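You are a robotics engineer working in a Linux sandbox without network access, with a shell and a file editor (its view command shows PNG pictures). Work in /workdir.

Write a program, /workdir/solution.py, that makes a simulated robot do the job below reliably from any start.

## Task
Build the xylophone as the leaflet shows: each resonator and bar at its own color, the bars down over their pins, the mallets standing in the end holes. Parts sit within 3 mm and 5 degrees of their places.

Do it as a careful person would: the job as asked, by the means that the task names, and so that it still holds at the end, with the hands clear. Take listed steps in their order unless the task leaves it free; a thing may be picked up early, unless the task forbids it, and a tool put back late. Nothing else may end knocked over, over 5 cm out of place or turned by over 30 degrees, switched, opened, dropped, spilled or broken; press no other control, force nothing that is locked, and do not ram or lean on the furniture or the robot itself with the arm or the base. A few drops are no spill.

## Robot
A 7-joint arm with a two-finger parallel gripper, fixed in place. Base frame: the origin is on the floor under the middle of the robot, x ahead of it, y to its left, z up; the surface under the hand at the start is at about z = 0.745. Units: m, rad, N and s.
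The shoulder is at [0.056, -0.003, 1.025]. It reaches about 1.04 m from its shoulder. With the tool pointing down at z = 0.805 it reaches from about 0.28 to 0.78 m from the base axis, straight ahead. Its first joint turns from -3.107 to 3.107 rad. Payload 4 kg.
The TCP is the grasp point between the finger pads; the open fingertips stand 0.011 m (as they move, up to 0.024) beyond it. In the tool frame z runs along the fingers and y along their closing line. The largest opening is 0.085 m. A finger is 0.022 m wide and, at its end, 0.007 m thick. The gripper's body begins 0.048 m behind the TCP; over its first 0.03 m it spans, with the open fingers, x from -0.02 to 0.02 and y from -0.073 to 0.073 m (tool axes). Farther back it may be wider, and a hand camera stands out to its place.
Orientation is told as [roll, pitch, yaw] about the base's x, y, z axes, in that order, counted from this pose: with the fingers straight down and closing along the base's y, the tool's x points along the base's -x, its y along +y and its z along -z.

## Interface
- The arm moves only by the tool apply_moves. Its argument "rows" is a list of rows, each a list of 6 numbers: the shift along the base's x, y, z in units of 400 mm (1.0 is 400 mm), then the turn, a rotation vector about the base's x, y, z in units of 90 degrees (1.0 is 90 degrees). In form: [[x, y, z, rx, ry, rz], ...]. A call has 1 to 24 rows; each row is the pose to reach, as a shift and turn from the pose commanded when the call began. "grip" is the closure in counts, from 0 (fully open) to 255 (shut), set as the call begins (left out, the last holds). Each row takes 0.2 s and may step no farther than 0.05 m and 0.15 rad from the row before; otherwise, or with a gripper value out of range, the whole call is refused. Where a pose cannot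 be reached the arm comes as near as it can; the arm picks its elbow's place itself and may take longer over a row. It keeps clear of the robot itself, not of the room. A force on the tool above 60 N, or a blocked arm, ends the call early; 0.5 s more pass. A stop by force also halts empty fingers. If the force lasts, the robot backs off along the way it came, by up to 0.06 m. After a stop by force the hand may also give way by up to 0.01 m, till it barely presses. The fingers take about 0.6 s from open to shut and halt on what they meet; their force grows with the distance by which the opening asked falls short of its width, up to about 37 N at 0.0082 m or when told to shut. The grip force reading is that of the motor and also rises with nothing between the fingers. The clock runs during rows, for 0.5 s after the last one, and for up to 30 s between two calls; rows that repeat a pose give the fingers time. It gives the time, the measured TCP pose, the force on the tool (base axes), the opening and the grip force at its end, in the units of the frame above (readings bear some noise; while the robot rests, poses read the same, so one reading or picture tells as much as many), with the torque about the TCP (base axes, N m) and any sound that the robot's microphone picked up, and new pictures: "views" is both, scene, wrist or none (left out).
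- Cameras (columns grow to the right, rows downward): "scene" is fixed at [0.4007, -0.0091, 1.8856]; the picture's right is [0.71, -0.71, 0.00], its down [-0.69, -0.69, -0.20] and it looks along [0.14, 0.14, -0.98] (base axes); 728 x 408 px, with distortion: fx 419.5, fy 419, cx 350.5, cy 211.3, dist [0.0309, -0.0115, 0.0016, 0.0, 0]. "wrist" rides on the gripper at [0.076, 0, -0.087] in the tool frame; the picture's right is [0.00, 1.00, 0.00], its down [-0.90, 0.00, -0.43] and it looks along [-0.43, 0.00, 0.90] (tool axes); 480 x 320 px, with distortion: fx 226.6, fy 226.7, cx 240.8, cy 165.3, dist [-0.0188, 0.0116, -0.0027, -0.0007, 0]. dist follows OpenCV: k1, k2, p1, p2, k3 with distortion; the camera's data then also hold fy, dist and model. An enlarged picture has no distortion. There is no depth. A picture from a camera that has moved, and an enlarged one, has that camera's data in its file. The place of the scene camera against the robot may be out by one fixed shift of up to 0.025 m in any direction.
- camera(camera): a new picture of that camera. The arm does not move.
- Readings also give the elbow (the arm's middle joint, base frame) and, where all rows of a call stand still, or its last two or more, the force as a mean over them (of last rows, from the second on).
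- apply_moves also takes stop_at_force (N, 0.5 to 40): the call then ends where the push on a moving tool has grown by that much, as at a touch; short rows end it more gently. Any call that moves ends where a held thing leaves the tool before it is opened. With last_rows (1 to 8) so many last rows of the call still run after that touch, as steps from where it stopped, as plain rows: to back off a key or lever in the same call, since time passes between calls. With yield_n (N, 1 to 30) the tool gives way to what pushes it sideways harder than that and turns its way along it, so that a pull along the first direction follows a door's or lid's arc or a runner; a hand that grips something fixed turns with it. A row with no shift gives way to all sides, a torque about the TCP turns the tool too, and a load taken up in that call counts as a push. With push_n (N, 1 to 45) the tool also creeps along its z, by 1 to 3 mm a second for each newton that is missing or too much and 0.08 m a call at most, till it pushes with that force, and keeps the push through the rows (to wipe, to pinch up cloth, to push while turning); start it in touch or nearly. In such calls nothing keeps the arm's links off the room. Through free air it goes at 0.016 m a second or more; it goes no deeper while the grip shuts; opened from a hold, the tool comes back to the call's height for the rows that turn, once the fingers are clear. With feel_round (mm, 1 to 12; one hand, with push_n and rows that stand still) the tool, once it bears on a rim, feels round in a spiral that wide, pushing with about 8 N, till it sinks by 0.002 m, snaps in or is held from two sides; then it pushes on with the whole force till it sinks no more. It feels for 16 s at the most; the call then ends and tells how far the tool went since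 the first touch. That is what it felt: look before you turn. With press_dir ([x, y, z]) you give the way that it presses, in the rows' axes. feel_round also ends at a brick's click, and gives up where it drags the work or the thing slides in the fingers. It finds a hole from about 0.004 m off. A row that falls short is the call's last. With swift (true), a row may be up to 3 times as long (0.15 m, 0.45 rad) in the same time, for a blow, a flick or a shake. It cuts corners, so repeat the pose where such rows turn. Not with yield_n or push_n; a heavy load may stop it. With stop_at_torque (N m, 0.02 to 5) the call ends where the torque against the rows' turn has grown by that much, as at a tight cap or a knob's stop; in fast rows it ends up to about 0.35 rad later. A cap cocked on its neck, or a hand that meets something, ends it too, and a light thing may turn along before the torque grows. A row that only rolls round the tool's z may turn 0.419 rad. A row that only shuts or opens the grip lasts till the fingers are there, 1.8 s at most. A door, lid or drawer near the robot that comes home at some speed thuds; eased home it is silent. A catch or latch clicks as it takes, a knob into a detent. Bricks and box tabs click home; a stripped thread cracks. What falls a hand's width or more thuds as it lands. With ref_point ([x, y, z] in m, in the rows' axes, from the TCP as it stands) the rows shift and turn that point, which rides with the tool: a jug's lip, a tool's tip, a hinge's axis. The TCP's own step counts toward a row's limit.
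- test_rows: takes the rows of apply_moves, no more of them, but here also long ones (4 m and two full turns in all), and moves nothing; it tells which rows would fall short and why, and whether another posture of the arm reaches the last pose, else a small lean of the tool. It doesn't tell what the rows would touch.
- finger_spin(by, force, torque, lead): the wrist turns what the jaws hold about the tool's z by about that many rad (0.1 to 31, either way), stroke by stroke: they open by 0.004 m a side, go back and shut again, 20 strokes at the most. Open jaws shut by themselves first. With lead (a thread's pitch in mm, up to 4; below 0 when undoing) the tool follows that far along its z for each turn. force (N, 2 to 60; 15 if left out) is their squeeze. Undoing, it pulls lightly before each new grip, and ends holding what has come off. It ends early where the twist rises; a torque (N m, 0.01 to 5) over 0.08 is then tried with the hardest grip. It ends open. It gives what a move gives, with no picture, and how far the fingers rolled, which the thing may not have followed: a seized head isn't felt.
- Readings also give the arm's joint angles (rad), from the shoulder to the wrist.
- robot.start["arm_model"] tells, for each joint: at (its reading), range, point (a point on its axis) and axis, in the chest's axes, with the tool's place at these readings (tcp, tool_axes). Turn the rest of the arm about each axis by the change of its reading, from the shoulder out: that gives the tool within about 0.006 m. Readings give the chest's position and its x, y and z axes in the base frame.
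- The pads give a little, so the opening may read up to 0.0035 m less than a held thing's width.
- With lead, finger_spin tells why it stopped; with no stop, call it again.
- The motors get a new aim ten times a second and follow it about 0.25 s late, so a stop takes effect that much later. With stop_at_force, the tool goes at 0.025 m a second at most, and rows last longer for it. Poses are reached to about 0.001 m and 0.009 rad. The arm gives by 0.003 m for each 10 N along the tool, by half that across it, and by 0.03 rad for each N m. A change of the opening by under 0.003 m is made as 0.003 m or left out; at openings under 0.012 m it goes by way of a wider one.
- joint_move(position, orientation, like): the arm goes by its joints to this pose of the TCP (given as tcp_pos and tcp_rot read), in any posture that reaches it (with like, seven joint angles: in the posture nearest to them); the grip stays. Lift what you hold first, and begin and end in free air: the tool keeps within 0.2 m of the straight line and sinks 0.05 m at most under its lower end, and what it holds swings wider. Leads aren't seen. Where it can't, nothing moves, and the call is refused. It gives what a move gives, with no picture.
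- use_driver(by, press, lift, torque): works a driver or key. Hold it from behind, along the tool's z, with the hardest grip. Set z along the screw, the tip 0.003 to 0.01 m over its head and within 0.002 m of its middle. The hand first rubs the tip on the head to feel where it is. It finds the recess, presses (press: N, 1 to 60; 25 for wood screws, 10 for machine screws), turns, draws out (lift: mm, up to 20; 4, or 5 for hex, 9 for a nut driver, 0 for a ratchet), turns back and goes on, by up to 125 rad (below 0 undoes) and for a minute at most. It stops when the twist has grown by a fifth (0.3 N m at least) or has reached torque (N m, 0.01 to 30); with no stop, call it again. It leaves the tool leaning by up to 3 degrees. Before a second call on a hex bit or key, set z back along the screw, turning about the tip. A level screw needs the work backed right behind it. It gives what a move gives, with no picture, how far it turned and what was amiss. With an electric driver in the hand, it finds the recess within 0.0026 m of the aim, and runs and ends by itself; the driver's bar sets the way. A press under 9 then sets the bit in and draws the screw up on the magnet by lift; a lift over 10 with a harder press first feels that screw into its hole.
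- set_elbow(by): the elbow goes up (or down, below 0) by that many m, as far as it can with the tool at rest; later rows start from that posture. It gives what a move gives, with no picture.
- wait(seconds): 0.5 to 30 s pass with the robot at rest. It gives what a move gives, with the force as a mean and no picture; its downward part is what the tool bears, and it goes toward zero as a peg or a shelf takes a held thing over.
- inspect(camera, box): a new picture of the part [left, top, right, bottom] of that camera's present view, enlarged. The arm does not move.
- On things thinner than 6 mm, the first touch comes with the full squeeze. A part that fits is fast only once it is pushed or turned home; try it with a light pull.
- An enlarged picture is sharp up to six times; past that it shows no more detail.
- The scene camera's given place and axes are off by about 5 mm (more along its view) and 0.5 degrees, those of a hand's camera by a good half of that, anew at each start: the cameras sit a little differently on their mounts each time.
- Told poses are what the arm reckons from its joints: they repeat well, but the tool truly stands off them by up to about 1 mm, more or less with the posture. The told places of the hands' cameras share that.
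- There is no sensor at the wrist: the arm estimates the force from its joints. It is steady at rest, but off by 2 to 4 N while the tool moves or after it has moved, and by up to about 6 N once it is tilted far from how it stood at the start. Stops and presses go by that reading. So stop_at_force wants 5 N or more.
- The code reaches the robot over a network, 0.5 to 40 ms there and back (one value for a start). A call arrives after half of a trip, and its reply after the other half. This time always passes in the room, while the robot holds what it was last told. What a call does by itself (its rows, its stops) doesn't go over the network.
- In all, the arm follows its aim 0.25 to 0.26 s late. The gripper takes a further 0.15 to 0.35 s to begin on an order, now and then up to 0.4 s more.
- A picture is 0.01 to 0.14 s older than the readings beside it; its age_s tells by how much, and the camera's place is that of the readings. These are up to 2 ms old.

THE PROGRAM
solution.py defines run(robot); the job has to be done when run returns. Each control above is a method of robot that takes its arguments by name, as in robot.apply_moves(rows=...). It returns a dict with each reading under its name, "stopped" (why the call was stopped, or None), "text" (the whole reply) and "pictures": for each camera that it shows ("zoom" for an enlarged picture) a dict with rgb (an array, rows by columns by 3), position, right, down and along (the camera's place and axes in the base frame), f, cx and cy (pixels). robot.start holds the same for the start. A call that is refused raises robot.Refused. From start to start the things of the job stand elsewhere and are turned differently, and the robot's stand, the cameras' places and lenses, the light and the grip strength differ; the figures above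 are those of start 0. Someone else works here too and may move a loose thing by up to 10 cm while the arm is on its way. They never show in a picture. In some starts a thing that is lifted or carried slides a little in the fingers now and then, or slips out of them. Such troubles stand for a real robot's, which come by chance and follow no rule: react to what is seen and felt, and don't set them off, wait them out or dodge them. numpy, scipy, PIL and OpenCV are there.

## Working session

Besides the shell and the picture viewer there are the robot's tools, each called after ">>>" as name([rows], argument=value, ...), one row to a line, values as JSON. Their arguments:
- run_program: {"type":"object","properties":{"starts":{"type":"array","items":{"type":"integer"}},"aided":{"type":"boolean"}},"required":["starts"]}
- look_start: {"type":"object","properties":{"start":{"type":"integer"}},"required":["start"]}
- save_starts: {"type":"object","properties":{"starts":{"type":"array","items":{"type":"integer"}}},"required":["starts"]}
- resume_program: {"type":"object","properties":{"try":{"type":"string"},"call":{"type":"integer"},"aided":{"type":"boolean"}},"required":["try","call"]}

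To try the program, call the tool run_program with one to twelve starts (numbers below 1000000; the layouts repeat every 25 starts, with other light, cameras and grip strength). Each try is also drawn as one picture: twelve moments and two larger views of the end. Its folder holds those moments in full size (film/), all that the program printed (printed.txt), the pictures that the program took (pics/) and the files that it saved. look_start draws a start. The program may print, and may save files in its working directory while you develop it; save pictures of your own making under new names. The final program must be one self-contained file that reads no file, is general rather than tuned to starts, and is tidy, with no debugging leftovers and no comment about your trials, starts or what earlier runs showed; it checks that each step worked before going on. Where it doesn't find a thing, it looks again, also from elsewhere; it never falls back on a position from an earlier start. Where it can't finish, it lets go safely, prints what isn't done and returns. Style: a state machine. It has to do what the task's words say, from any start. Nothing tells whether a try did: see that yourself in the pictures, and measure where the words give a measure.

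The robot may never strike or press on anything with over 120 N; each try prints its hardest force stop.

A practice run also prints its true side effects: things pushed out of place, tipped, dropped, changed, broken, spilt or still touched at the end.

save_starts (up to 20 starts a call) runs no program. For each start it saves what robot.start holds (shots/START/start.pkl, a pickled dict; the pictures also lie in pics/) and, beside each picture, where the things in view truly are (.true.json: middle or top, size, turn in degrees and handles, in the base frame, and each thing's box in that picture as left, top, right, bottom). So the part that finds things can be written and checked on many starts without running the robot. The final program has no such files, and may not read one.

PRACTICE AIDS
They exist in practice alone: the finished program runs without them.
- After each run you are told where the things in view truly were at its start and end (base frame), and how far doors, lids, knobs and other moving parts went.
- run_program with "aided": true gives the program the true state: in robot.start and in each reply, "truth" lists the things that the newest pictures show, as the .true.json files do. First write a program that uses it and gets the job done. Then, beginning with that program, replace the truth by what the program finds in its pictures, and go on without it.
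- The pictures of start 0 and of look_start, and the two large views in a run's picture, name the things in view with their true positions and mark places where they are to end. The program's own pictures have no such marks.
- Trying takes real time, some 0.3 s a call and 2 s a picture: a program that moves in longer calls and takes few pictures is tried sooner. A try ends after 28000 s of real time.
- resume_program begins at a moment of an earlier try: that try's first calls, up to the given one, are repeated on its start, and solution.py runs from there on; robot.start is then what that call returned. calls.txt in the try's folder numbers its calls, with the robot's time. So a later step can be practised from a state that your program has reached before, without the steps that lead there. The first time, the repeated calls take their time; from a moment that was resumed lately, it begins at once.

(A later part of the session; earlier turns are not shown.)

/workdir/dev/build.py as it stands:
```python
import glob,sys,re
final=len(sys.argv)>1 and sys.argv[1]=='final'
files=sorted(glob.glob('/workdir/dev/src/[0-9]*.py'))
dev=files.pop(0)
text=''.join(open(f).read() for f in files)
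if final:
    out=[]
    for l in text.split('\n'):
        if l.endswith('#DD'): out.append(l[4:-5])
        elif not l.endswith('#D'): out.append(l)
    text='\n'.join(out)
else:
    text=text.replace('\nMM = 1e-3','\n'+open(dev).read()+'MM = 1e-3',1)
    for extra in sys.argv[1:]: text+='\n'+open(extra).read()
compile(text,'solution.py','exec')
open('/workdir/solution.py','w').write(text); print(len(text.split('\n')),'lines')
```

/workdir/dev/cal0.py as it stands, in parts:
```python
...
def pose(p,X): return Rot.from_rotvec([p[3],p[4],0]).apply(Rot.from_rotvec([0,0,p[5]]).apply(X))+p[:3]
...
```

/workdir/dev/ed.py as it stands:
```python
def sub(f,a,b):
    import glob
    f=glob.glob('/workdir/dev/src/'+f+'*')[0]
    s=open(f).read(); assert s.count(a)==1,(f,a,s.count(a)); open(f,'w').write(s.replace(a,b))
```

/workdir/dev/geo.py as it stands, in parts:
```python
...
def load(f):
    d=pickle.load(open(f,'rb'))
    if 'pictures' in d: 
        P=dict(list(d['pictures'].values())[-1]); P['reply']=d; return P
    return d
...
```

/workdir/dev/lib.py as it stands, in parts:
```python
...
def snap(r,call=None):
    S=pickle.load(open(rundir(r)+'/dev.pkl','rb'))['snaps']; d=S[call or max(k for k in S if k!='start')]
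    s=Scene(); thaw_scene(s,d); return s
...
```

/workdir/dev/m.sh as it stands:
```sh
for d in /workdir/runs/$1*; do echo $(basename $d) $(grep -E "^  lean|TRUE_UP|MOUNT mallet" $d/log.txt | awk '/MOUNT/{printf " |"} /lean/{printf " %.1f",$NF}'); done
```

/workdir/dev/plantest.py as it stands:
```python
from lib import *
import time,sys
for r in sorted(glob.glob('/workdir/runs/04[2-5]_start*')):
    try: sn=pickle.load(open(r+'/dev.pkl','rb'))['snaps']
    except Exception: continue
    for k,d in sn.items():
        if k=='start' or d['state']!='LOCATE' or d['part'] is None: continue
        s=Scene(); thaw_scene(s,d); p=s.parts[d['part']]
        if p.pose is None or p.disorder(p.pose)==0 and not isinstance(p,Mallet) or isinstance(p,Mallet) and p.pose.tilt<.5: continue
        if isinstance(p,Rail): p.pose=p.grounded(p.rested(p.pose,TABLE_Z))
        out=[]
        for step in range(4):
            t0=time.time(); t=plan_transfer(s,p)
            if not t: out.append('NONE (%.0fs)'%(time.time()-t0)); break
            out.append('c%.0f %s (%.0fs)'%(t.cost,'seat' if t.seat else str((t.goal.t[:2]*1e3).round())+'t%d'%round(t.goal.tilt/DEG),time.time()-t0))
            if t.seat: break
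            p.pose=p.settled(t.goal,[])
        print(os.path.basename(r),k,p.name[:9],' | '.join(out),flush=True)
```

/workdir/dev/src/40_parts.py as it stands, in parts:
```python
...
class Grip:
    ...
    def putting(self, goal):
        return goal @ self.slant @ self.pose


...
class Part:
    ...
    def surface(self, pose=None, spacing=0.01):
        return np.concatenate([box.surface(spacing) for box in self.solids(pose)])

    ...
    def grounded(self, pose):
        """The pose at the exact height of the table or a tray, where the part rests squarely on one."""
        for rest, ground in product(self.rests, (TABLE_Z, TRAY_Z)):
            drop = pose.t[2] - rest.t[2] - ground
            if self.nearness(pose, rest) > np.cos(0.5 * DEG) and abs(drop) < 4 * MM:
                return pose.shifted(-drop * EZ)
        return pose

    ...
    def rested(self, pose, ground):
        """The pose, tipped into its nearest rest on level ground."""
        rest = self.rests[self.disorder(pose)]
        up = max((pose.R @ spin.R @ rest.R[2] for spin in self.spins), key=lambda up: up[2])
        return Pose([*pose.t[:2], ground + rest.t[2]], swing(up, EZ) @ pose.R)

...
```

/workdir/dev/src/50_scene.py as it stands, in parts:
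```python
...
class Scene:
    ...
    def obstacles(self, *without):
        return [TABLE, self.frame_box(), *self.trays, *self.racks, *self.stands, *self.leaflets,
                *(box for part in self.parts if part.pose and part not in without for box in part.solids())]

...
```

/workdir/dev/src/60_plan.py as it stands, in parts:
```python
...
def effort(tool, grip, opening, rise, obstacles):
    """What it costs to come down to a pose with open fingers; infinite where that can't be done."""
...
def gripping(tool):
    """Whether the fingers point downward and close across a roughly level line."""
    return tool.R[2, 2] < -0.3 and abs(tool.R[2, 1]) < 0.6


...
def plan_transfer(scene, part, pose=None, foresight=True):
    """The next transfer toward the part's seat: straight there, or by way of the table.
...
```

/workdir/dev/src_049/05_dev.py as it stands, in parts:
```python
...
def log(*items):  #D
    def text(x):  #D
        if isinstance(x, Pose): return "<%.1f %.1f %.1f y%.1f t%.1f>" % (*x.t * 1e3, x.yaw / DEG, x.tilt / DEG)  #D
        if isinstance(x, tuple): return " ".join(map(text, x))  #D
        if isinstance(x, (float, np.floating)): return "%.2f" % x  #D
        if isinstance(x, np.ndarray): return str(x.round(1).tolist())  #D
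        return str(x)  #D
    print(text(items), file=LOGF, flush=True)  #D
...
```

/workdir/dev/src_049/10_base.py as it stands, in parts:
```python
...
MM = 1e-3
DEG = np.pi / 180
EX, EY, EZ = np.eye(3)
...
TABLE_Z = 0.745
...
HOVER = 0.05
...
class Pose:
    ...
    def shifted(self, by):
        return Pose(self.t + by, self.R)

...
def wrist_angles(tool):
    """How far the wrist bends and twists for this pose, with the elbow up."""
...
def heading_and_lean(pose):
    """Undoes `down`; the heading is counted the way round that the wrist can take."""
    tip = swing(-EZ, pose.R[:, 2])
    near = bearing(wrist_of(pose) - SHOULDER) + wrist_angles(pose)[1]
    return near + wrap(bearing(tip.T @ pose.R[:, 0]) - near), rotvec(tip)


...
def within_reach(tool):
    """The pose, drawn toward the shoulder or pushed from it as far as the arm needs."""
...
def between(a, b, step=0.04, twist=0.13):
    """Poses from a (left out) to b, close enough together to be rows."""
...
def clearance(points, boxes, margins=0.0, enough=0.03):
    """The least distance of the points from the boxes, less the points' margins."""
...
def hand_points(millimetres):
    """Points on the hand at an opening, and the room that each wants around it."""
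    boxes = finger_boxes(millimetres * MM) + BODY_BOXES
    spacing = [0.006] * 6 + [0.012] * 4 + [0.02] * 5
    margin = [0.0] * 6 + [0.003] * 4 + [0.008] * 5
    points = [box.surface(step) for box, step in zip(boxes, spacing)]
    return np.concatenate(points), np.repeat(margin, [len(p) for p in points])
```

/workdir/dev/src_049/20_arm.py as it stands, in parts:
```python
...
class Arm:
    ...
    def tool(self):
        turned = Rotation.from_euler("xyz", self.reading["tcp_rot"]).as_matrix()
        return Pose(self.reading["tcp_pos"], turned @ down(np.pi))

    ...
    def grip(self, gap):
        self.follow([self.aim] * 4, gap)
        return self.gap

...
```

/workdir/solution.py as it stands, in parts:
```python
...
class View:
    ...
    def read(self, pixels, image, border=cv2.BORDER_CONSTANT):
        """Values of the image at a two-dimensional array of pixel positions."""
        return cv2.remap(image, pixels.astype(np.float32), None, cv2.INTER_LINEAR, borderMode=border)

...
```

```bash
cd /workdir/dev; Q=1 python3 - <<'EOF'
from lib import *
s=snap('046_start249',186); p=[q for q in s.parts if isinstance(q,Rail) and not q.seat][0]
p.pose=p.grounded(p.rested(p.pose,TABLE_Z))
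t=plan_transfer(s,p)
take=p.pose@t.spin@t.grip.pose
start=take.shifted(HOVER*EZ); held=t.grip.pose.inv
target=(t.goal@t.grip.slant).shifted(HOVER/2*EZ)@held.inv
pts,mg=hand_points(round(t.grip.width/MM)); load=p.surface(held,0.012); obstacles=s.obstacles(p)
points,margins=np.vstack([pts,load]),np.r_[mg,np.zeros(len(load))]
for arch, rise in product((0, 0.08), np.arange(0, 0.34, 0.03)):
    z = min(start.t[2], target.t[2]) + rise
    up, over = (within_reach(pose.shifted((z - pose.t[2]) * EZ)) if z > pose.t[2] else pose for pose in (start, target))
    across = between(up, over)
    across[:-1] = [within_reach(pose.shifted(arch * np.sin(np.pi * index / len(across)) * EZ)) for index, pose in enumerate(across[:-1], 1)]
    descent = between(over, target) if over is not target else []
    rr=[clearance(q@points,obstacles,margins) for q in across+descent]
    print(arch,round(rise,2),len(across),len(descent),round(min(rr)*1e3),np.argmin(rr),(up.t*1e3).round(),(over.t*1e3).round(),round(heading_and_lean(over)[0]/DEG),(np.array(wrist_angles(over))/DEG).round())
EOF
python3 -c "
import pickle,glob
d=pickle.load(open(glob.glob('/workdir/shots/*/start.pkl')[0],'rb'))
for j in d['arm_model']['joints'] if 'joints' in d['arm_model'] else d['arm_model'].items(): print(j)
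" | cut -c1-200; grep -n "WRIST_TO_TCP\|UPPER_ARM\|^HOVER" src/10_base* | head
```

```text
0 0.0 66 0 -59 54 [ 602. -431.  818.] [403.  90. 806.] 326 [ 67. 160.]
0 0.03 66 1 -37 41 [ 602. -431.  836.] [403.  90. 836.] 326 [ 68. 164.]
0 0.06 66 2 -22 43 [ 602. -431.  866.] [403.  90. 866.] 326 [ 68. 169.]
0 0.09 66 3 -7 28 [ 602. -431.  896.] [405.  93. 896.] 326 [ 69. 175.]
0 0.12 17 49 -51 28 [ 595. -426.  926.] [405.  94. 926.] -34 [  70. -179.]
0 0.15 17 49 -39 56 [ 587. -420.  956.] [404.  92. 956.] -34 [  72. -172.]
0 0.18 17 49 -34 56 [ 578. -413.  986.] [403.  90. 986.] -34 [  74. -165.]
0 0.21 17 49 -29 57 [ 568. -405. 1016.] [ 403.   90. 1016.] -34 [  76. -158.]
0 0.24 17 49 -24 57 [ 557. -396. 1046.] [ 403.   90. 1046.] -34 [  78. -151.]
0 0.27 17 49 -19 57 [ 544. -385. 1076.] [ 403.   90. 1076.] -34 [  81. -144.]
0 0.3 17 49 -14 58 [ 530. -374. 1106.] [ 403.   90. 1106.] -34 [  83. -138.]
0 0.33 17 49 -10 58 [ 514. -361. 1136.] [ 403.   90. 1136.] -34 [  86. -131.]
0.08 0.0 66 0 -22 56 [ 602. -431.  818.] [403.  90. 806.] 326 [ 67. 160.]
0.08 0.03 66 1 -4 14 [ 602. -431.  836.] [403.  90. 836.] 326 [ 68. 164.]
0.08 0.06 66 2 -3 8 [ 602. -431.  866.] [403.  90. 866.] 326 [ 68. 169.]
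0.08 0.09 66 3 -4 8 [ 602. -431.  896.] [405.  93. 896.] 326 [ 69. 175.]
0.08 0.12 17 49 -51 28 [ 595. -426.  926.] [405.  94. 926.] -34 [  70. -179.]
0.08 0.15 17 49 -39 56 [ 587. -420.  956.] [404.  92. 956.] -34 [  72. -172.]
0.08 0.18 17 49 -34 56 [ 578. -413.  986.] [403.  90. 986.] -34 [  74. -165.]
0.08 0.21 17 49 -29 57 [ 568. -405. 1016.] [ 403.   90. 1016.] -34 [  76. -158.]
0.08 0.24 17 49 -24 57 [ 557. -396. 1046.] [ 403.   90. 1046.] -34 [  78. -151.]
0.08 0.27 17 49 -19 57 [ 544. -385. 1076.] [ 403.   90. 1076.] -34 [  81. -144.]
0.08 0.3 17 49 -14 58 [ 530. -374. 1106.] [ 403.   90. 1106.] -34 [  83. -138.]
0.08 0.33 17 49 -10 58 [ 514. -361. 1136.] [ 403.   90. 1136.] -34 [  86. -131.]
('at', [-0.26302, 0.35256, -0.91735, 1.51861, 0.281, 1.40813, 2.46999])
('range', [[-3.05433, 3.05433], [-2.19911, 2.19911], [-3.05433, 3.05433], [0.03491, 2.53073], [-3.05433, 3.05433], [-2.04204, 2.04204], [-3.05433, 3.05433]])
('point', [[0.06, 0.0, -0.1284], [0.0586, -0.0052, 0.0], [0.1271, -0.0302, 0.1974], [0.1936, -0.0441, 0.3966], [0.3513, 0.0886, 0.3649], [0.4332, 0.1536, 0.3479], [0.4332, 0.154, 0.1804]])
('axis', [[0.0, 0.0, 1.0], [0.26, 0.9656, 0.0], [-0.3333, 0.0898, -0.9385], [-0.5615, 0.7807, 0.2741], [-0.7737, -0.6128, 0.1606], [-0.6209, 0.7839, 0.0004], [-0.0008, -0.0011, 1.0]])
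('slides', [False, False, False, False, False, False, False])
('tcp', [0.4333, 0.1541, 0.0384])
('tool_axes', [[-1.0, 0.0017, -0.0008], [0.0017, 1.0, 0.0011], [0.0008, 0.0011, -1.0]])
72:UPPER_ARM, FOREARM, WRIST_TO_TCP = 0.421, 0.314, 0.310
74:HOVER = 0.05
154:    return tool.t - WRIST_TO_TCP * tool.R[:, 2]
161:    corner = np.arccos(np.clip((span ** 2 + FOREARM ** 2 - UPPER_ARM ** 2) / (2 * span * FOREARM), -1, 1))
```

```bash
cd /workdir/dev; Q=1 python3 plantest.py > /tmp/plan_before.txt 2>&1; python3 - <<'EOF'
from ed import sub
sub('60', '''def best_transfer(part''', '''def sweep(part, start, end):
    """The added cost of swinging the part round between two poses of the tool."""
    length = 2 * max(box.half.max() for box in part.boxes)
    return (2 * length * (heading_and_lean(end)[0] - heading_and_lean(start)[0])) ** 2


def best_transfer(part''')
sub('60', '''            if gripping(grip.putting(goal)):
                cost += effort(grip.putting(goal), grip, grip.release, rise, obstacles)
''', '''            put = grip.putting(goal)
            if gripping(put):
                cost += effort(put, grip, grip.release, rise, obstacles)
                cost += 0 if mounting else sweep(part, pose @ spin @ grip.pose, put)
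''')
EOF
Q=1 python3 railtest.py | grep -v "^  path"; Q=1 python3 plantest.py > /tmp/plan_after.txt 2>&1; wc -l /tmp/plan_*.txt; diff <(sed 's/ ([0-9]*s)//g; s/c[0-9]* //g' /tmp/plan_before.txt) <(sed 's/ ([0-9]*s)//g; s/c[0-9]* //g' /tmp/plan_after.txt) | grep -v "pin rail" | grep "^[<>]" | head -40
```

```text
044_start199 189 [ 640. -418.  753.] | c21.2 x-40 sl20 [ 820. -251.]y115t0 (1s) rows 29 hand 30@0 load 25@28 | c3.7 x82 sl0 seat (0s) rows 17 hand 22@16 load 24@16
044_start199 205 [365.  86. 753.] | c18.5 x0 sl28 [ 820. -251.]y115t0 (1s) rows 26 hand 6@25 load 25@25 | c3.7 x82 sl0 seat (0s) rows 17 hand 22@16 load 24@16
044_start199 217 [348.  81. 753.] | c18.5 x0 sl28 [ 820. -251.]y115t0 (1s) rows 27 hand 6@26 load 25@26 | c3.7 x82 sl0 seat (0s) rows 17 hand 22@16 load 24@16
044_start199 229 [332.  75. 753.] | c18.5 x0 sl28 [ 820. -251.]y115t0 (1s) rows 27 hand 6@26 load 25@26 | c3.7 x82 sl0 seat (0s) rows 17 hand 22@16 load 24@16
044_start199 241 [316.  66. 753.] | c6.9 x40 sl0 [424.  61.]y115t90 (8s) rows 5 hand 27@4 load 25@4 | c18.4 x0 sl28 [ 820. -251.]y115t0 (1s) rows 24 hand 6@21 load 25@23 | c3.7 x82 sl0 seat (0s) rows 17 hand 22@16 load 24@16
045_start224 190 [ 643. -417.  753.] | c21.3 x-40 sl20 [ 820. -270.]y115t0 (1s) rows 29 hand 30@0 load 25@28 | c3.8 x82 sl0 seat (0s) rows 18 hand 21@17 load 23@17
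045_start224 216 [ 655. -411.  753.] | c21.4 x-40 sl20 [ 820. -270.]y115t0 (1s) rows 30 hand 30@0 load 25@29 | c3.8 x82 sl0 seat (0s) rows 18 hand 21@17 load 23@17
045_start224 239 [ 667. -413.  753.] | c21.3 x-40 sl20 [ 820. -270.]y115t0 (1s) rows 29 hand 30@0 load 25@28 | c3.8 x82 sl0 seat (0s) rows 18 hand 21@17 load 23@17
045_start224 255 [425.  62. 753.] | c19.1 x0 sl28 [ 820. -270.]y115t0 (1s) rows 29 hand 23@26 load 25@14 | c3.8 x82 sl0 seat (0s) rows 18 hand 21@17 load 23@17
045_start224 280 [424.  63. 753.] | c19.2 x0 sl28 [ 820. -270.]y115t0 (1s) rows 29 hand 23@26 load 24@14 | c3.8 x82 sl0 seat (0s) rows 18 hand 21@17 load 23@17
046_start249 186 [ 642. -417.  753.] | c21.1 x-40 sl20 [ 811. -249.]y115t0 (1s) rows 29 hand 29@28 load 25@28 | c3.7 x82 sl0 seat (0s) rows 17 hand 21@16 load 24@16
046_start249 202 [365.  76. 753.] | c19.1 x-40 sl20 [ 811. -249.]y115t0 (1s) rows 26 hand 29@25 load 25@25 | c3.7 x82 sl0 seat (0s) rows 17 hand 21@16 load 24@16
050_start324 185 [ 641. -417.  753.] | c21.2 x-40 sl28 [ 813. -219.]y115t0 (1s) rows 30 hand 15@27 load 25@29 | c3.7 x82 sl0 seat (0s) rows 17 hand 21@16 load 24@16
050_start324 204 [362.  46. 753.] | c18.4 x0 sl20 [ 819. -280.]y115t0 (1s) rows 26 hand 22@25 load 25@25 | c3.8 x82 sl0 seat (0s) rows 18 hand 21@17 load 24@17
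  21 /tmp/plan_after.txt
  21 /tmp/plan_before.txt
  21 /tmp/plan_new.txt
  21 /tmp/plan_old.txt
  84 total
< 044_start145 151 pink reso [405. -33.]t90 | [435. 120.]t0 | seat
> 044_start145 151 pink reso [395. -69.]t90 | [435. 120.]t0 | seat
```

```bash
cd /workdir/runs; python3 - <<'EOF'
import glob,re,collections
C=collections.defaultdict(lambda:[0,0,[]])
for f in sorted(glob.glob('0[345]*/log.txt')):
    part=plan=None; key=None
    for l in open(f):
        m=re.match(r'\d+ #\d+ (\w+) (.*)',l)
        if m: state,part=m.groups()
        if l.startswith('  plan'):
            m=re.match(r'  plan \S+ <(\S+) (\S+) (\S+) y(\S+) t(\S+)> (seat|<)',l)
            if m: plan=(part.split()[-1],'t%d'%round(float(m[5])),'y%d'%abs(round(float(m[4]))),m[6])
        if l.startswith('  gripped') and plan: key=plan; C[key][0]+=1
        if 'left the tool' in l and key: C[key][1]+=1; C[key][2].append(f[:3]+f[9:-8]+state[0])
for k,v in sorted(C.items()): print(k,v[0],v[1],' '.join(v[2][:14]))
EOF
cd /workdir/dev; grep -n "def hand_points" -A26 src/10_base* | cut -c1-150; python3 build.py
```

```text
('bar', 't122', 'y0', '<') 2 0 
('bar', 't122', 'y180', '<') 3 0 
('bar', 't134', 'y170', '<') 2 0 
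('bar', 't148', 'y180', '<') 1 0 
('bar', 't148', 'y6', '<') 1 0 
('bar', 't150', 'y0', 'seat') 1 0 
('bar', 't155', 'y5', '<') 1 0 
('bar', 't162', 'y177', '<') 1 0 
('bar', 't165', 'y0', '<') 1 0 
('bar', 't165', 'y0', 'seat') 21 0 
('bar', 't180', 'y0', '<') 2 0 
('bar', 't180', 'y0', 'seat') 480 15 032117P 033139M 034135P 035139P 044129P 044199P 045111M 045114M 045224M 046205M 046206M 046208M 046216P 046216M
('bar', 't30', 'y180', '<') 1 0 
('bar', 't32', 'y174', '<') 1 0 
('bar', 't90', 'y150', '<') 1 0 
('bar', 't90', 'y30', '<') 1 0 
('bar', 't97', 'y45', '<') 1 0 
('bar', 't99', 'y30', '<') 2 0 
('mallet', 't123', 'y0', 'seat') 1 0 
('mallet', 't156', 'y0', 'seat') 13 0 
('mallet', 't168', 'y0', 'seat') 61 0 
('mallet', 't180', 'y0', 'seat') 53 0 
('mallet', 't90', 'y0', '<') 1 0 
('rail', 't110', 'y90', '<') 7 4 045224P 045224P 045224P 050324P
('rail', 't165', 'y0', 'seat') 63 2 033148P 046212P
('rail', 't180', 'y0', '<') 1 0 
('rail', 't180', 'y0', 'seat') 62 0 
('rail', 't90', 'y45', '<') 4 0 
('resonator', 't115', 'y0', '<') 2 0 
('resonator', 't125', 'y0', '<') 8 1 044138S
('resonator', 't125', 'y180', '<') 3 0 
('resonator', 't135', 'y180', '<') 1 0 
('resonator', 't165', 'y0', 'seat') 7 1 033135P
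('resonator', 't165', 'y180', 'seat') 10 0 
('resonator', 't180', 'y0', '<') 1 0 
('resonator', 't180', 'y0', 'seat') 517 10 032113M 033140P 044129P 044129P 044138M 044138M 046205P 046208M 046216M 048213P
('resonator', 't45', 'y180', '<') 1 0 
('resonator', 't48', 'y0', '<') 1 0 
('resonator', 't55', 'y0', '<') 1 0 
('resonator', 't90', 'y0', '<') 1 0 
('resonator', 't90', 'y90', '<') 1 0 
289:def hand_points(millimetres):
290-    """Points on the hand at an opening, and the room that each wants around it."""
291-    boxes = finger_boxes(millimetres * MM) + BODY_BOXES
292-    spacing = [0.006] * 6 + [0.012] * 4 + [0.02] * 5
293-    margin = [0.0] * 6 + [0.003] * 4 + [0.008] * 5
294-    points = [box.surface(step) for box, step in zip(boxes, spacing)]
295-    return np.concatenate(points), np.repeat(margin, [len(p) for p in points])
2420 lines
```

>>> run_program(starts=[349,374,399,424])

```text
start 349: the program ran to its end; ended at 759 s after 431 calls; force stops 0; side effects: none; picture: runs/051_start349/film.png
truly, at the start (base frame, m): xylophone frame middle [0.603, 0.047, 0.793], turned -94.0 degrees; red resonator middle [0.487, -0.259, 0.795], turned -91.0 degrees; red xylophone bar middle [0.478, 0.401, 0.761], turned 2.0 degrees; orange resonator middle [0.43, -0.202, 0.791], turned -91.0 degrees; orange xylophone bar middle [0.604, 0.397, 0.761], turned 2.0 degrees; yellow resonator middle [0.545, -0.26, 0.787], turned -91.0 degrees; yellow xylophone bar middle [0.352, 0.389, 0.761], turned 2.0 degrees; green resonator middle [0.372, -0.2, 0.785], turned -91.0 degrees; green xylophone bar middle [0.562, 0.404, 0.761], turned 2.0 degrees; teal resonator middle [0.429, -0.258, 0.781], turned -91.0 degrees; teal xylophone bar middle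 [0.436, 0.392, 0.761], turned 2.0 degrees; blue resonator middle [0.546, -0.204, 0.778], turned -91.0 degrees; blue xylophone bar middle [0.646, 0.407, 0.761], turned 2.0 degrees; purple resonator middle [0.384, -0.367, 0.776], turned -91.0 degrees; purple xylophone bar middle [0.52, 0.394, 0.761], turned 2.0 degrees; pink resonator middle [0.488, -0.203, 0.774], turned -91.0 degrees
truly, at the end (base frame, m): xylophone frame middle [0.603, 0.047, 0.793], turned -94.0 degrees; red xylophone bar middle [0.615, 0.188, 0.853], turned -94.0 degrees; orange xylophone bar middle [0.611, 0.148, 0.853], turned -94.0 degrees; yellow resonator middle [0.608, 0.107, 0.809], turned 10.0 degrees; yellow xylophone bar middle [0.608, 0.108, 0.853], turned -94.0 degrees; green resonator middle [0.605, 0.067, 0.811], turned -6.0 degrees; green xylophone bar middle [0.606, 0.068, 0.853], turned -94.0 degrees; teal resonator middle [0.602, 0.028, 0.815], turned -5.0 degrees; teal xylophone bar middle [0.602, 0.028, 0.853], turned -94.0 degrees; blue resonator middle [0.599, -0.012, 0.818], turned -80.0 degrees; blue xylophone bar middle [0.599, -0.012, 0.853], turned -94.0 degrees; purple resonator middle [0.596, -0.052, 0.82], turned -110.0 degrees; purple xylophone bar middle [0.596, -0.052, 0.853], turned -94.0 degrees; pink resonator middle [0.593, -0.093, 0.821], turned -5.0 degrees; pink xylophone bar middle [0.594, -0.092, 0.853], turned -94.0 degrees; pin rail middle [0.645, 0.045, 0.848], turned 86.0 degrees
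The xylophone is built.

start 374: the program ran to its end; ended at 746 s after 421 calls; force stops 0; side effects: none; picture: runs/051_start374/film.png
truly, at the start (base frame, m): xylophone frame middle [0.603, 0.047, 0.793], turned -94.0 degrees; red resonator middle [0.487, -0.259, 0.795], turned -91.0 degrees; red xylophone bar middle [0.478, 0.401, 0.761], turned 2.0 degrees; orange resonator middle [0.43, -0.202, 0.791], turned -91.0 degrees; orange xylophone bar middle [0.604, 0.397, 0.761], turned 2.0 degrees; yellow resonator middle [0.545, -0.26, 0.787], turned -91.0 degrees; yellow xylophone bar middle [0.352, 0.389, 0.761], turned 2.0 degrees; green resonator middle [0.372, -0.2, 0.785], turned -91.0 degrees; green xylophone bar middle [0.562, 0.404, 0.761], turned 2.0 degrees; teal resonator middle [0.429, -0.258, 0.781], turned -91.0 degrees; teal xylophone bar middle [0.436, 0.392, 0.761], turned 2.0 degrees; blue resonator middle [0.546, -0.204, 0.778], turned -91.0 degrees; blue xylophone bar middle [0.646, 0.407, 0.761], turned 2.0 degrees; purple resonator middle [0.384, -0.367, 0.776], turned -91.0 degrees; purple xylophone bar middle [0.52, 0.394, 0.761], turned 2.0 degrees; pink resonator middle [0.488, -0.203, 0.774], turned -91.0 degrees
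truly, at the end (base frame, m): xylophone frame middle [0.603, 0.047, 0.793], turned -94.0 degrees; red xylophone bar middle [0.614, 0.187, 0.853], turned -94.0 degrees; orange xylophone bar middle [0.611, 0.146, 0.853], turned -94.0 degrees; yellow resonator middle [0.608, 0.107, 0.809], turned 10.0 degrees; yellow xylophone bar middle [0.607, 0.107, 0.853], turned -94.0 degrees; green resonator middle [0.605, 0.067, 0.811], turned -6.0 degrees; green xylophone bar middle [0.605, 0.068, 0.853], turned -94.0 degrees; teal resonator middle [0.602, 0.028, 0.815], turned -6.0 degrees; teal xylophone bar middle [0.601, 0.027, 0.853], turned -94.0 degrees; blue resonator middle [0.598, -0.013, 0.818], turned -81.0 degrees; blue xylophone bar middle [0.598, -0.013, 0.853], turned -94.0 degrees; purple resonator middle [0.595, -0.052, 0.82], turned -110.0 degrees; purple xylophone bar middle [0.596, -0.052, 0.853], turned -94.0 degrees; pink resonator middle [0.592, -0.093, 0.821], turned -5.0 degrees; pink xylophone bar middle [0.591, -0.092, 0.853], turned -94.0 degrees; pin rail middle [0.645, 0.044, 0.848], turned 86.0 degrees
The xylophone is built.

start 399: the program ran to its end; ended at 703 s after 406 calls; force stops 0; side effects: none; picture: runs/051_start399/film.png
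truly, at the start (base frame, m): xylophone frame middle [0.603, 0.047, 0.793], turned -94.0 degrees; red resonator middle [0.487, -0.259, 0.795], turned -91.0 degrees; red xylophone bar middle [0.478, 0.401, 0.761], turned 2.0 degrees; orange resonator middle [0.43, -0.202, 0.791], turned -91.0 degrees; orange xylophone bar middle [0.604, 0.397, 0.761], turned 2.0 degrees; yellow resonator middle [0.545, -0.26, 0.787], turned -91.0 degrees; yellow xylophone bar middle [0.352, 0.389, 0.761], turned 2.0 degrees; green resonator middle [0.372, -0.2, 0.785], turned -91.0 degrees; green xylophone bar middle [0.562, 0.404, 0.761], turned 2.0 degrees; teal resonator middle [0.429, -0.258, 0.781], turned -91.0 degrees; teal xylophone bar middle [0.436, 0.392, 0.761], turned 2.0 degrees; blue resonator middle [0.546, -0.204, 0.778], turned -91.0 degrees; blue xylophone bar middle [0.646, 0.407, 0.761], turned 2.0 degrees; purple resonator middle [0.384, -0.367, 0.776], turned -91.0 degrees; purple xylophone bar middle [0.52, 0.394, 0.761], turned 2.0 degrees; pink resonator middle [0.488, -0.203, 0.774], turned -91.0 degrees
truly, at the end (base frame, m): xylophone frame middle [0.603, 0.047, 0.793], turned -94.0 degrees; red resonator middle [0.614, 0.188, 0.801], turned -35.0 degrees; red xylophone bar middle [0.614, 0.187, 0.853], turned -94.0 degrees; orange resonator middle [0.61, 0.147, 0.805], turned -6.0 degrees; orange xylophone bar middle [0.611, 0.147, 0.853], turned -95.0 degrees; yellow resonator middle [0.607, 0.107, 0.809], turned 10.0 degrees; yellow xylophone bar middle [0.607, 0.107, 0.853], turned -95.0 degrees; green resonator middle [0.604, 0.068, 0.811], turned -6.0 degrees; green xylophone bar middle [0.604, 0.067, 0.853], turned -94.0 degrees; teal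 resonator middle [0.601, 0.028, 0.815], turned -5.0 degrees; teal xylophone bar middle [0.601, 0.028, 0.853], turned -95.0 degrees; blue resonator middle [0.598, -0.012, 0.818], turned -81.0 degrees; blue xylophone bar middle [0.599, -0.013, 0.853], turned -95.0 degrees; purple resonator middle [0.595, -0.052, 0.82], turned -110.0 degrees; purple xylophone bar middle [0.596, -0.052, 0.853], turned -95.0 degrees; pink resonator middle [0.593, -0.092, 0.821], turned -5.0 degrees
The xylophone is built.

start 424: the program ran to its end; ended at 734 s after 437 calls; force stops 0; side effects: none; picture: runs/051_start424/film.png
truly, at the start (base frame, m): xylophone frame middle [0.603, 0.047, 0.793], turned -94.0 degrees; red resonator middle [0.487, -0.259, 0.795], turned -91.0 degrees; red xylophone bar middle [0.478, 0.401, 0.761], turned 2.0 degrees; orange resonator middle [0.43, -0.202, 0.791], turned -91.0 degrees; orange xylophone bar middle [0.604, 0.397, 0.761], turned 2.0 degrees; yellow resonator middle [0.545, -0.26, 0.787], turned -91.0 degrees; yellow xylophone bar middle [0.352, 0.389, 0.761], turned 2.0 degrees; green resonator middle [0.372, -0.2, 0.785], turned -91.0 degrees; green xylophone bar middle [0.562, 0.404, 0.761], turned 2.0 degrees; teal resonator middle [0.429, -0.258, 0.781], turned -91.0 degrees; teal xylophone bar middle [0.436, 0.392, 0.761], turned 2.0 degrees; blue resonator middle [0.546, -0.204, 0.778], turned -91.0 degrees; blue xylophone bar middle [0.646, 0.407, 0.761], turned 2.0 degrees; purple resonator middle [0.384, -0.367, 0.776], turned -91.0 degrees; purple xylophone bar middle [0.52, 0.394, 0.761], turned 2.0 degrees; pink resonator middle [0.488, -0.203, 0.774], turned -91.0 degrees
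truly, at the end (base frame, m): xylophone frame middle [0.603, 0.047, 0.793], turned -94.0 degrees; red resonator middle [0.614, 0.187, 0.801], turned -36.0 degrees; red xylophone bar middle [0.614, 0.188, 0.853], turned -95.0 degrees; orange resonator middle [0.611, 0.148, 0.805], turned -6.0 degrees; orange xylophone bar middle [0.611, 0.148, 0.853], turned -94.0 degrees; yellow resonator middle [0.608, 0.107, 0.809], turned 10.0 degrees; yellow xylophone bar middle [0.608, 0.108, 0.853], turned -95.0 degrees; green resonator middle [0.605, 0.067, 0.811], turned -25.0 degrees; green xylophone bar middle [0.605, 0.067, 0.853], turned -95.0 degrees; teal resonator middle [0.601, 0.028, 0.815], turned -6.0 degrees; teal xylophone bar middle [0.602, 0.028, 0.853], turned -95.0 degrees; blue resonator middle [0.598, -0.011, 0.818], turned -81.0 degrees; blue xylophone bar middle [0.599, -0.012, 0.853], turned -95.0 degrees; purple resonator middle [0.596, -0.052, 0.82], turned -110.0 degrees; purple xylophone bar middle [0.596, -0.052, 0.853], turned -94.0 degrees; pink resonator middle [0.592, -0.093, 0.821], turned -6.0 degrees
The xylophone is built.
```

```bash
cd /workdir/runs; for d in 051_*; do echo "== $d"; awk '/^[0-9]+ #[0-9]+ /{r=($0 ~ /pin rail/)} r' $d/log.txt | grep -E "plan|SETBACK|stop|gripped|set down|held|path|aside" | cut -c1-190 | sed 's/the force on the tool changed.*tool got/FORCE/' | tail -n +6; echo "-- setbacks:"; grep SETBACK $d/log.txt | cut -c1-120; done
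```

```text
== 051_start349
  aside 0.84 128 <-1.4 2.0 0.2 y0.1 t9.4>
  aside 0.75 256 <-0.3 -1.2 -0.5 y0.6 t7.4>
  aside 0.84 360 <-0.2 -0.7 0.6 y0.1 t0.8>
  plan 20.99 <-40.0 15.1 14.0 y-45.0 t90.0> <812.0 -257.7 761.0 y115.7 t0.0> tool <602.8 -431.0 818.4 y-89.9 t180.0> -89.94
  gripped 43.60 19.90 [-0.1, -0.0, 0.2] [0.3, -1.2, 2.1]
  held 0.77 88 [0.1, -0.1, -0.3] [-0.2, -0.6, -0.0]
  stop stopped in row 12: FORCE [-0.8, 2.0, 1.2] [0.7, -0.3, 8.5]
  set down <-1.0 4.6 -3.1 y-0.3 t20.0> [-0.8, 2.0, 1.2]
  aside 0.89 140 <-0.4 -0.5 -0.7 y0.2 t1.6>
  plan 3.55 <82.2 0.0 12.0 y0.0 t165.0> seat tool <777.4 -184.3 823.4 y115.6 t165.0> 115.64
  gripped 16.00 18.00 [-0.4, 0.4, -0.4] [-1.7, -0.2, 3.1]
  held 0.90 98 [0.1, -0.1, -0.0] [0.1, -0.1, -0.0]
  held 0.93 106 [1.1, -0.2, 3.4] [0.5, 1.5, -0.1]
-- setbacks:
== 051_start374
  aside 0.81 128 <-0.0 2.4 0.3 y-0.5 t9.6>
  aside 0.73 256 <0.5 -0.8 0.1 y-0.2 t2.2>
  plan 21.32 <-40.0 15.1 14.0 y-45.0 t90.0> <809.2 -268.6 761.0 y115.6 t0.0> tool <601.4 -430.0 817.9 y-90.1 t180.0> -90.08
  gripped 44.10 21.00 [0.6, -0.2, 0.3] [0.8, 0.1, 0.2]
  held 0.77 90 [0.4, -0.0, -0.3] [-0.2, -1.7, -0.0]
  stop stopped in row 13: FORCE [0.8, -0.4, 0.5] [0.2, 0.2, 8.0] 
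  set down <0.0 5.0 -3.7 y0.1 t20.0> [0.8, -0.4, 0.5]
  aside 0.86 142 <-0.2 1.0 0.0 y-0.1 t1.0>
  plan 3.77 <82.2 0.0 12.0 y0.0 t165.0> seat tool <772.8 -195.1 823.0 y115.6 t165.0> 115.64
  gripped 16.10 19.80 [-0.3, 0.2, 0.3] [-1.5, 0.8, 4.2]
  held 0.90 106 [1.4, -0.3, 4.4] [-0.4, 1.8, 0.3]
  held 0.86 104 [-0.5, 0.2, -2.2] [-0.3, -0.7, 0.0]
-- setbacks:
== 051_start399
  aside 0.82 128 <-0.6 1.0 0.5 y-0.4 t0.6>
  plan 20.77 <-40.0 15.1 14.0 y-45.0 t90.0> <811.8 -238.7 761.0 y115.7 t0.0> tool <600.4 -430.3 818.6 y-89.8 t180.0> -89.83
  gripped 44.20 34.00 [0.1, -0.2, 0.2] [-1.0, 1.1, 1.2]
  held 0.77 90 [0.4, 0.1, -0.3] [-0.3, -0.3, 0.0]
  stop stopped in row 11: FORCE [-0.1, 1.1, 1.6] [0.9, 0.1, 9.2] 
  set down <-0.6 5.2 -2.3 y-0.3 t20.0> [-0.1, 1.1, 1.6]
  aside 0.96 139 <3.0 2.4 -0.7 y0.1 t1.3>
  plan 3.19 <82.2 0.0 12.0 y0.0 t165.0> seat tool <773.1 -163.2 824.4 y115.5 t165.0> 115.52
  gripped 16.00 33.00 [-0.4, -0.1, 0.2] [-1.6, 1.0, 2.0]
  held 0.87 104 [0.0, 0.2, -0.0] [-0.3, 0.6, -0.0]
  held 0.85 104 [0.2, 0.0, 0.1] [-0.4, 0.2, 0.1]
-- setbacks:
== 051_start424
  aside 0.80 128 <-0.4 2.4 0.0 y-0.4 t9.5>
  aside 0.86 256 <-0.1 -0.3 0.4 y-0.0 t0.6>
  plan 20.57 <-40.0 15.1 14.0 y-45.0 t90.0> <761.6 -235.6 761.0 y115.6 t0.0> tool <600.7 -431.4 818.5 y-90.1 t180.0> -90.10
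  gripped 43.90 36.40 [0.2, -0.2, -0.7] [0.7, 0.2, 1.9]
  stop stopped in row 4: the held thing left the tool; the commanded pose is now the measured one [-0.4, 0.7, 2.0] [-160.1, -126.6, -17.8] 
SETBACK pin rail the arm was stopped on its way 
  aside 0.96 138 <-0.0 -0.2 0.8 y0.0 t1.6>
  plan 3.26 <69.8 0.0 12.0 y0.0 t165.0> seat tool <682.4 -420.8 822.5 y-4.9 t165.0> -4.94
  gripped 16.00 38.90 [0.2, -0.1, 0.2] [1.7, -0.7, 1.8]
  held 0.90 59 [-0.1, 0.0, 0.0] [0.2, 0.3, 0.1]
  held 0.90 59 [-0.0, -0.0, -0.1] [0.1, -0.0, 0.0]
-- setbacks:
SETBACK green resonator the arm was stopped on its way 
SETBACK pin rail the arm was stopped on its way 
```

```bash
cd /workdir/dev; Q=1 python3 verify.py 051 2>&1 | cut -c1-220; bash m.sh 051 | cut -c1-200
```

```text
051_start349 Rail max 1.3 mm 0.1 deg, least support 0.83 | Bar max 2.4 mm 0.2 deg, least support 0.80 | Mallet max 1.5 mm 0.9 deg, least support 0.98
051_start374 Rail max 1.2 mm 0.1 deg, least support 0.84 | Bar max 2.0 mm 0.4 deg, least support 0.81 | Mallet max 2.0 mm 1.5 deg, least support 0.99
051_start399 Rail max 1.0 mm 0.1 deg, least support 0.85 | Bar max 2.0 mm 0.5 deg, least support 0.82 | Mallet max 2.3 mm 0.3 deg, least support 0.96
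051_start424 Rail max 1.1 mm 0.1 deg, least support 0.79 | Bar max 1.3 mm 0.4 deg, least support 0.84 | Mallet max 2.2 mm 1.6 deg, least support 0.98
051_start349 | 1.7 | 4.8 9.1 7.2 6.2 7.8 2.0
051_start374 | 9.0 0.6 | 5.8 8.6 5.4 2.5
051_start399 | 1.4 | 6.0 7.1 0.5
051_start424 | 3.4 | 1.5
```

```bash
cd /workdir/dev; python3 build.py final; cp ../solution.py final_052.py; rm -rf src_052; cp -r src src_052; diff final_049.py final_052.py; awk 'length>120' ../solution.py | wc -l; grep -nE "#D|log\(|pickle|open\(|PICS|RECS" ../solution.py | head; python3 -m pyflakes ../solution.py 2>&1 | head -5; python3 -c "import ast;ast.parse(open('/workdir/solution.py').read());print('ok')"
```

```text
2328 lines
1295c1295,1298
<         """Gripped toward one end, that end stays in the camera's view. On its side, it is taken by two pins."""
---
>         """Gripped toward one end, that end stays in the camera's view.
> 
>         On its side, it is taken by two pins and stood on its lower edge, from where it tips upright.
>         """
1297,1300c1300,1304
<         pitch = NOTE_X[1] - NOTE_X[0]
<         for x, roll, heading in product(np.arange(-2, 3) * pitch, (45, 58, 70, 90), (-90, 90)):
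<             point = (x, 0.011 * np.cos(roll * DEG) + 1.5 * MM - self.HALF[1], 0.011 * np.sin(roll * DEG) + 3 * MM)
<             yield pinch(point, pitch + 2 * self.PIN, 5 * MM, 4 + abs(x) / 0.03 + roll / 45, False, 0, 0, -roll, heading)
---
>         pitch, edge = NOTE_X[1] - NOTE_X[0], Pose((0, -self.HALF[1], -self.HEIGHT))
>         for x, roll, heading in product(np.arange(-2, 3) * pitch, (0, 20, 28), (-90, 90)):
>             yield pinch((x, 1.5 * MM - self.HALF[1], 0.014), pitch + 2 * self.PIN, 5 * MM,
>                         4 + abs(x) / 0.03 + roll / 14, False, 0, 0, -90, heading,
>                         slant=edge @ Pose(R=turn(EX, roll * DEG)) @ edge.inv)
1620a1625,1630
> def sweep(part, start, end):
>     """The added cost of swinging the part round between two poses of the tool."""
>     length = 2 * max(box.half.max() for box in part.boxes)
>     return (2 * length * (heading_and_lean(end)[0] - heading_and_lean(start)[0])) ** 2
> 
> 
1643,1644c1653,1656
<             if gripping(grip.putting(goal)):
<                 cost += effort(grip.putting(goal), grip, grip.release, rise, obstacles)
---
>             put = grip.putting(goal)
>             if gripping(put):
>                 cost += effort(put, grip, grip.release, rise, obstacles)
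>                 cost += 0 if mounting else sweep(part, pose @ spin @ grip.pose, put)
0
313:    tint = np.log(small / np.where(wood[..., None], TABLE_WOOD, TRAY_LINING))
402:    light = np.log(image + 0.03)
python3.13: No module named pyflakes
ok
```

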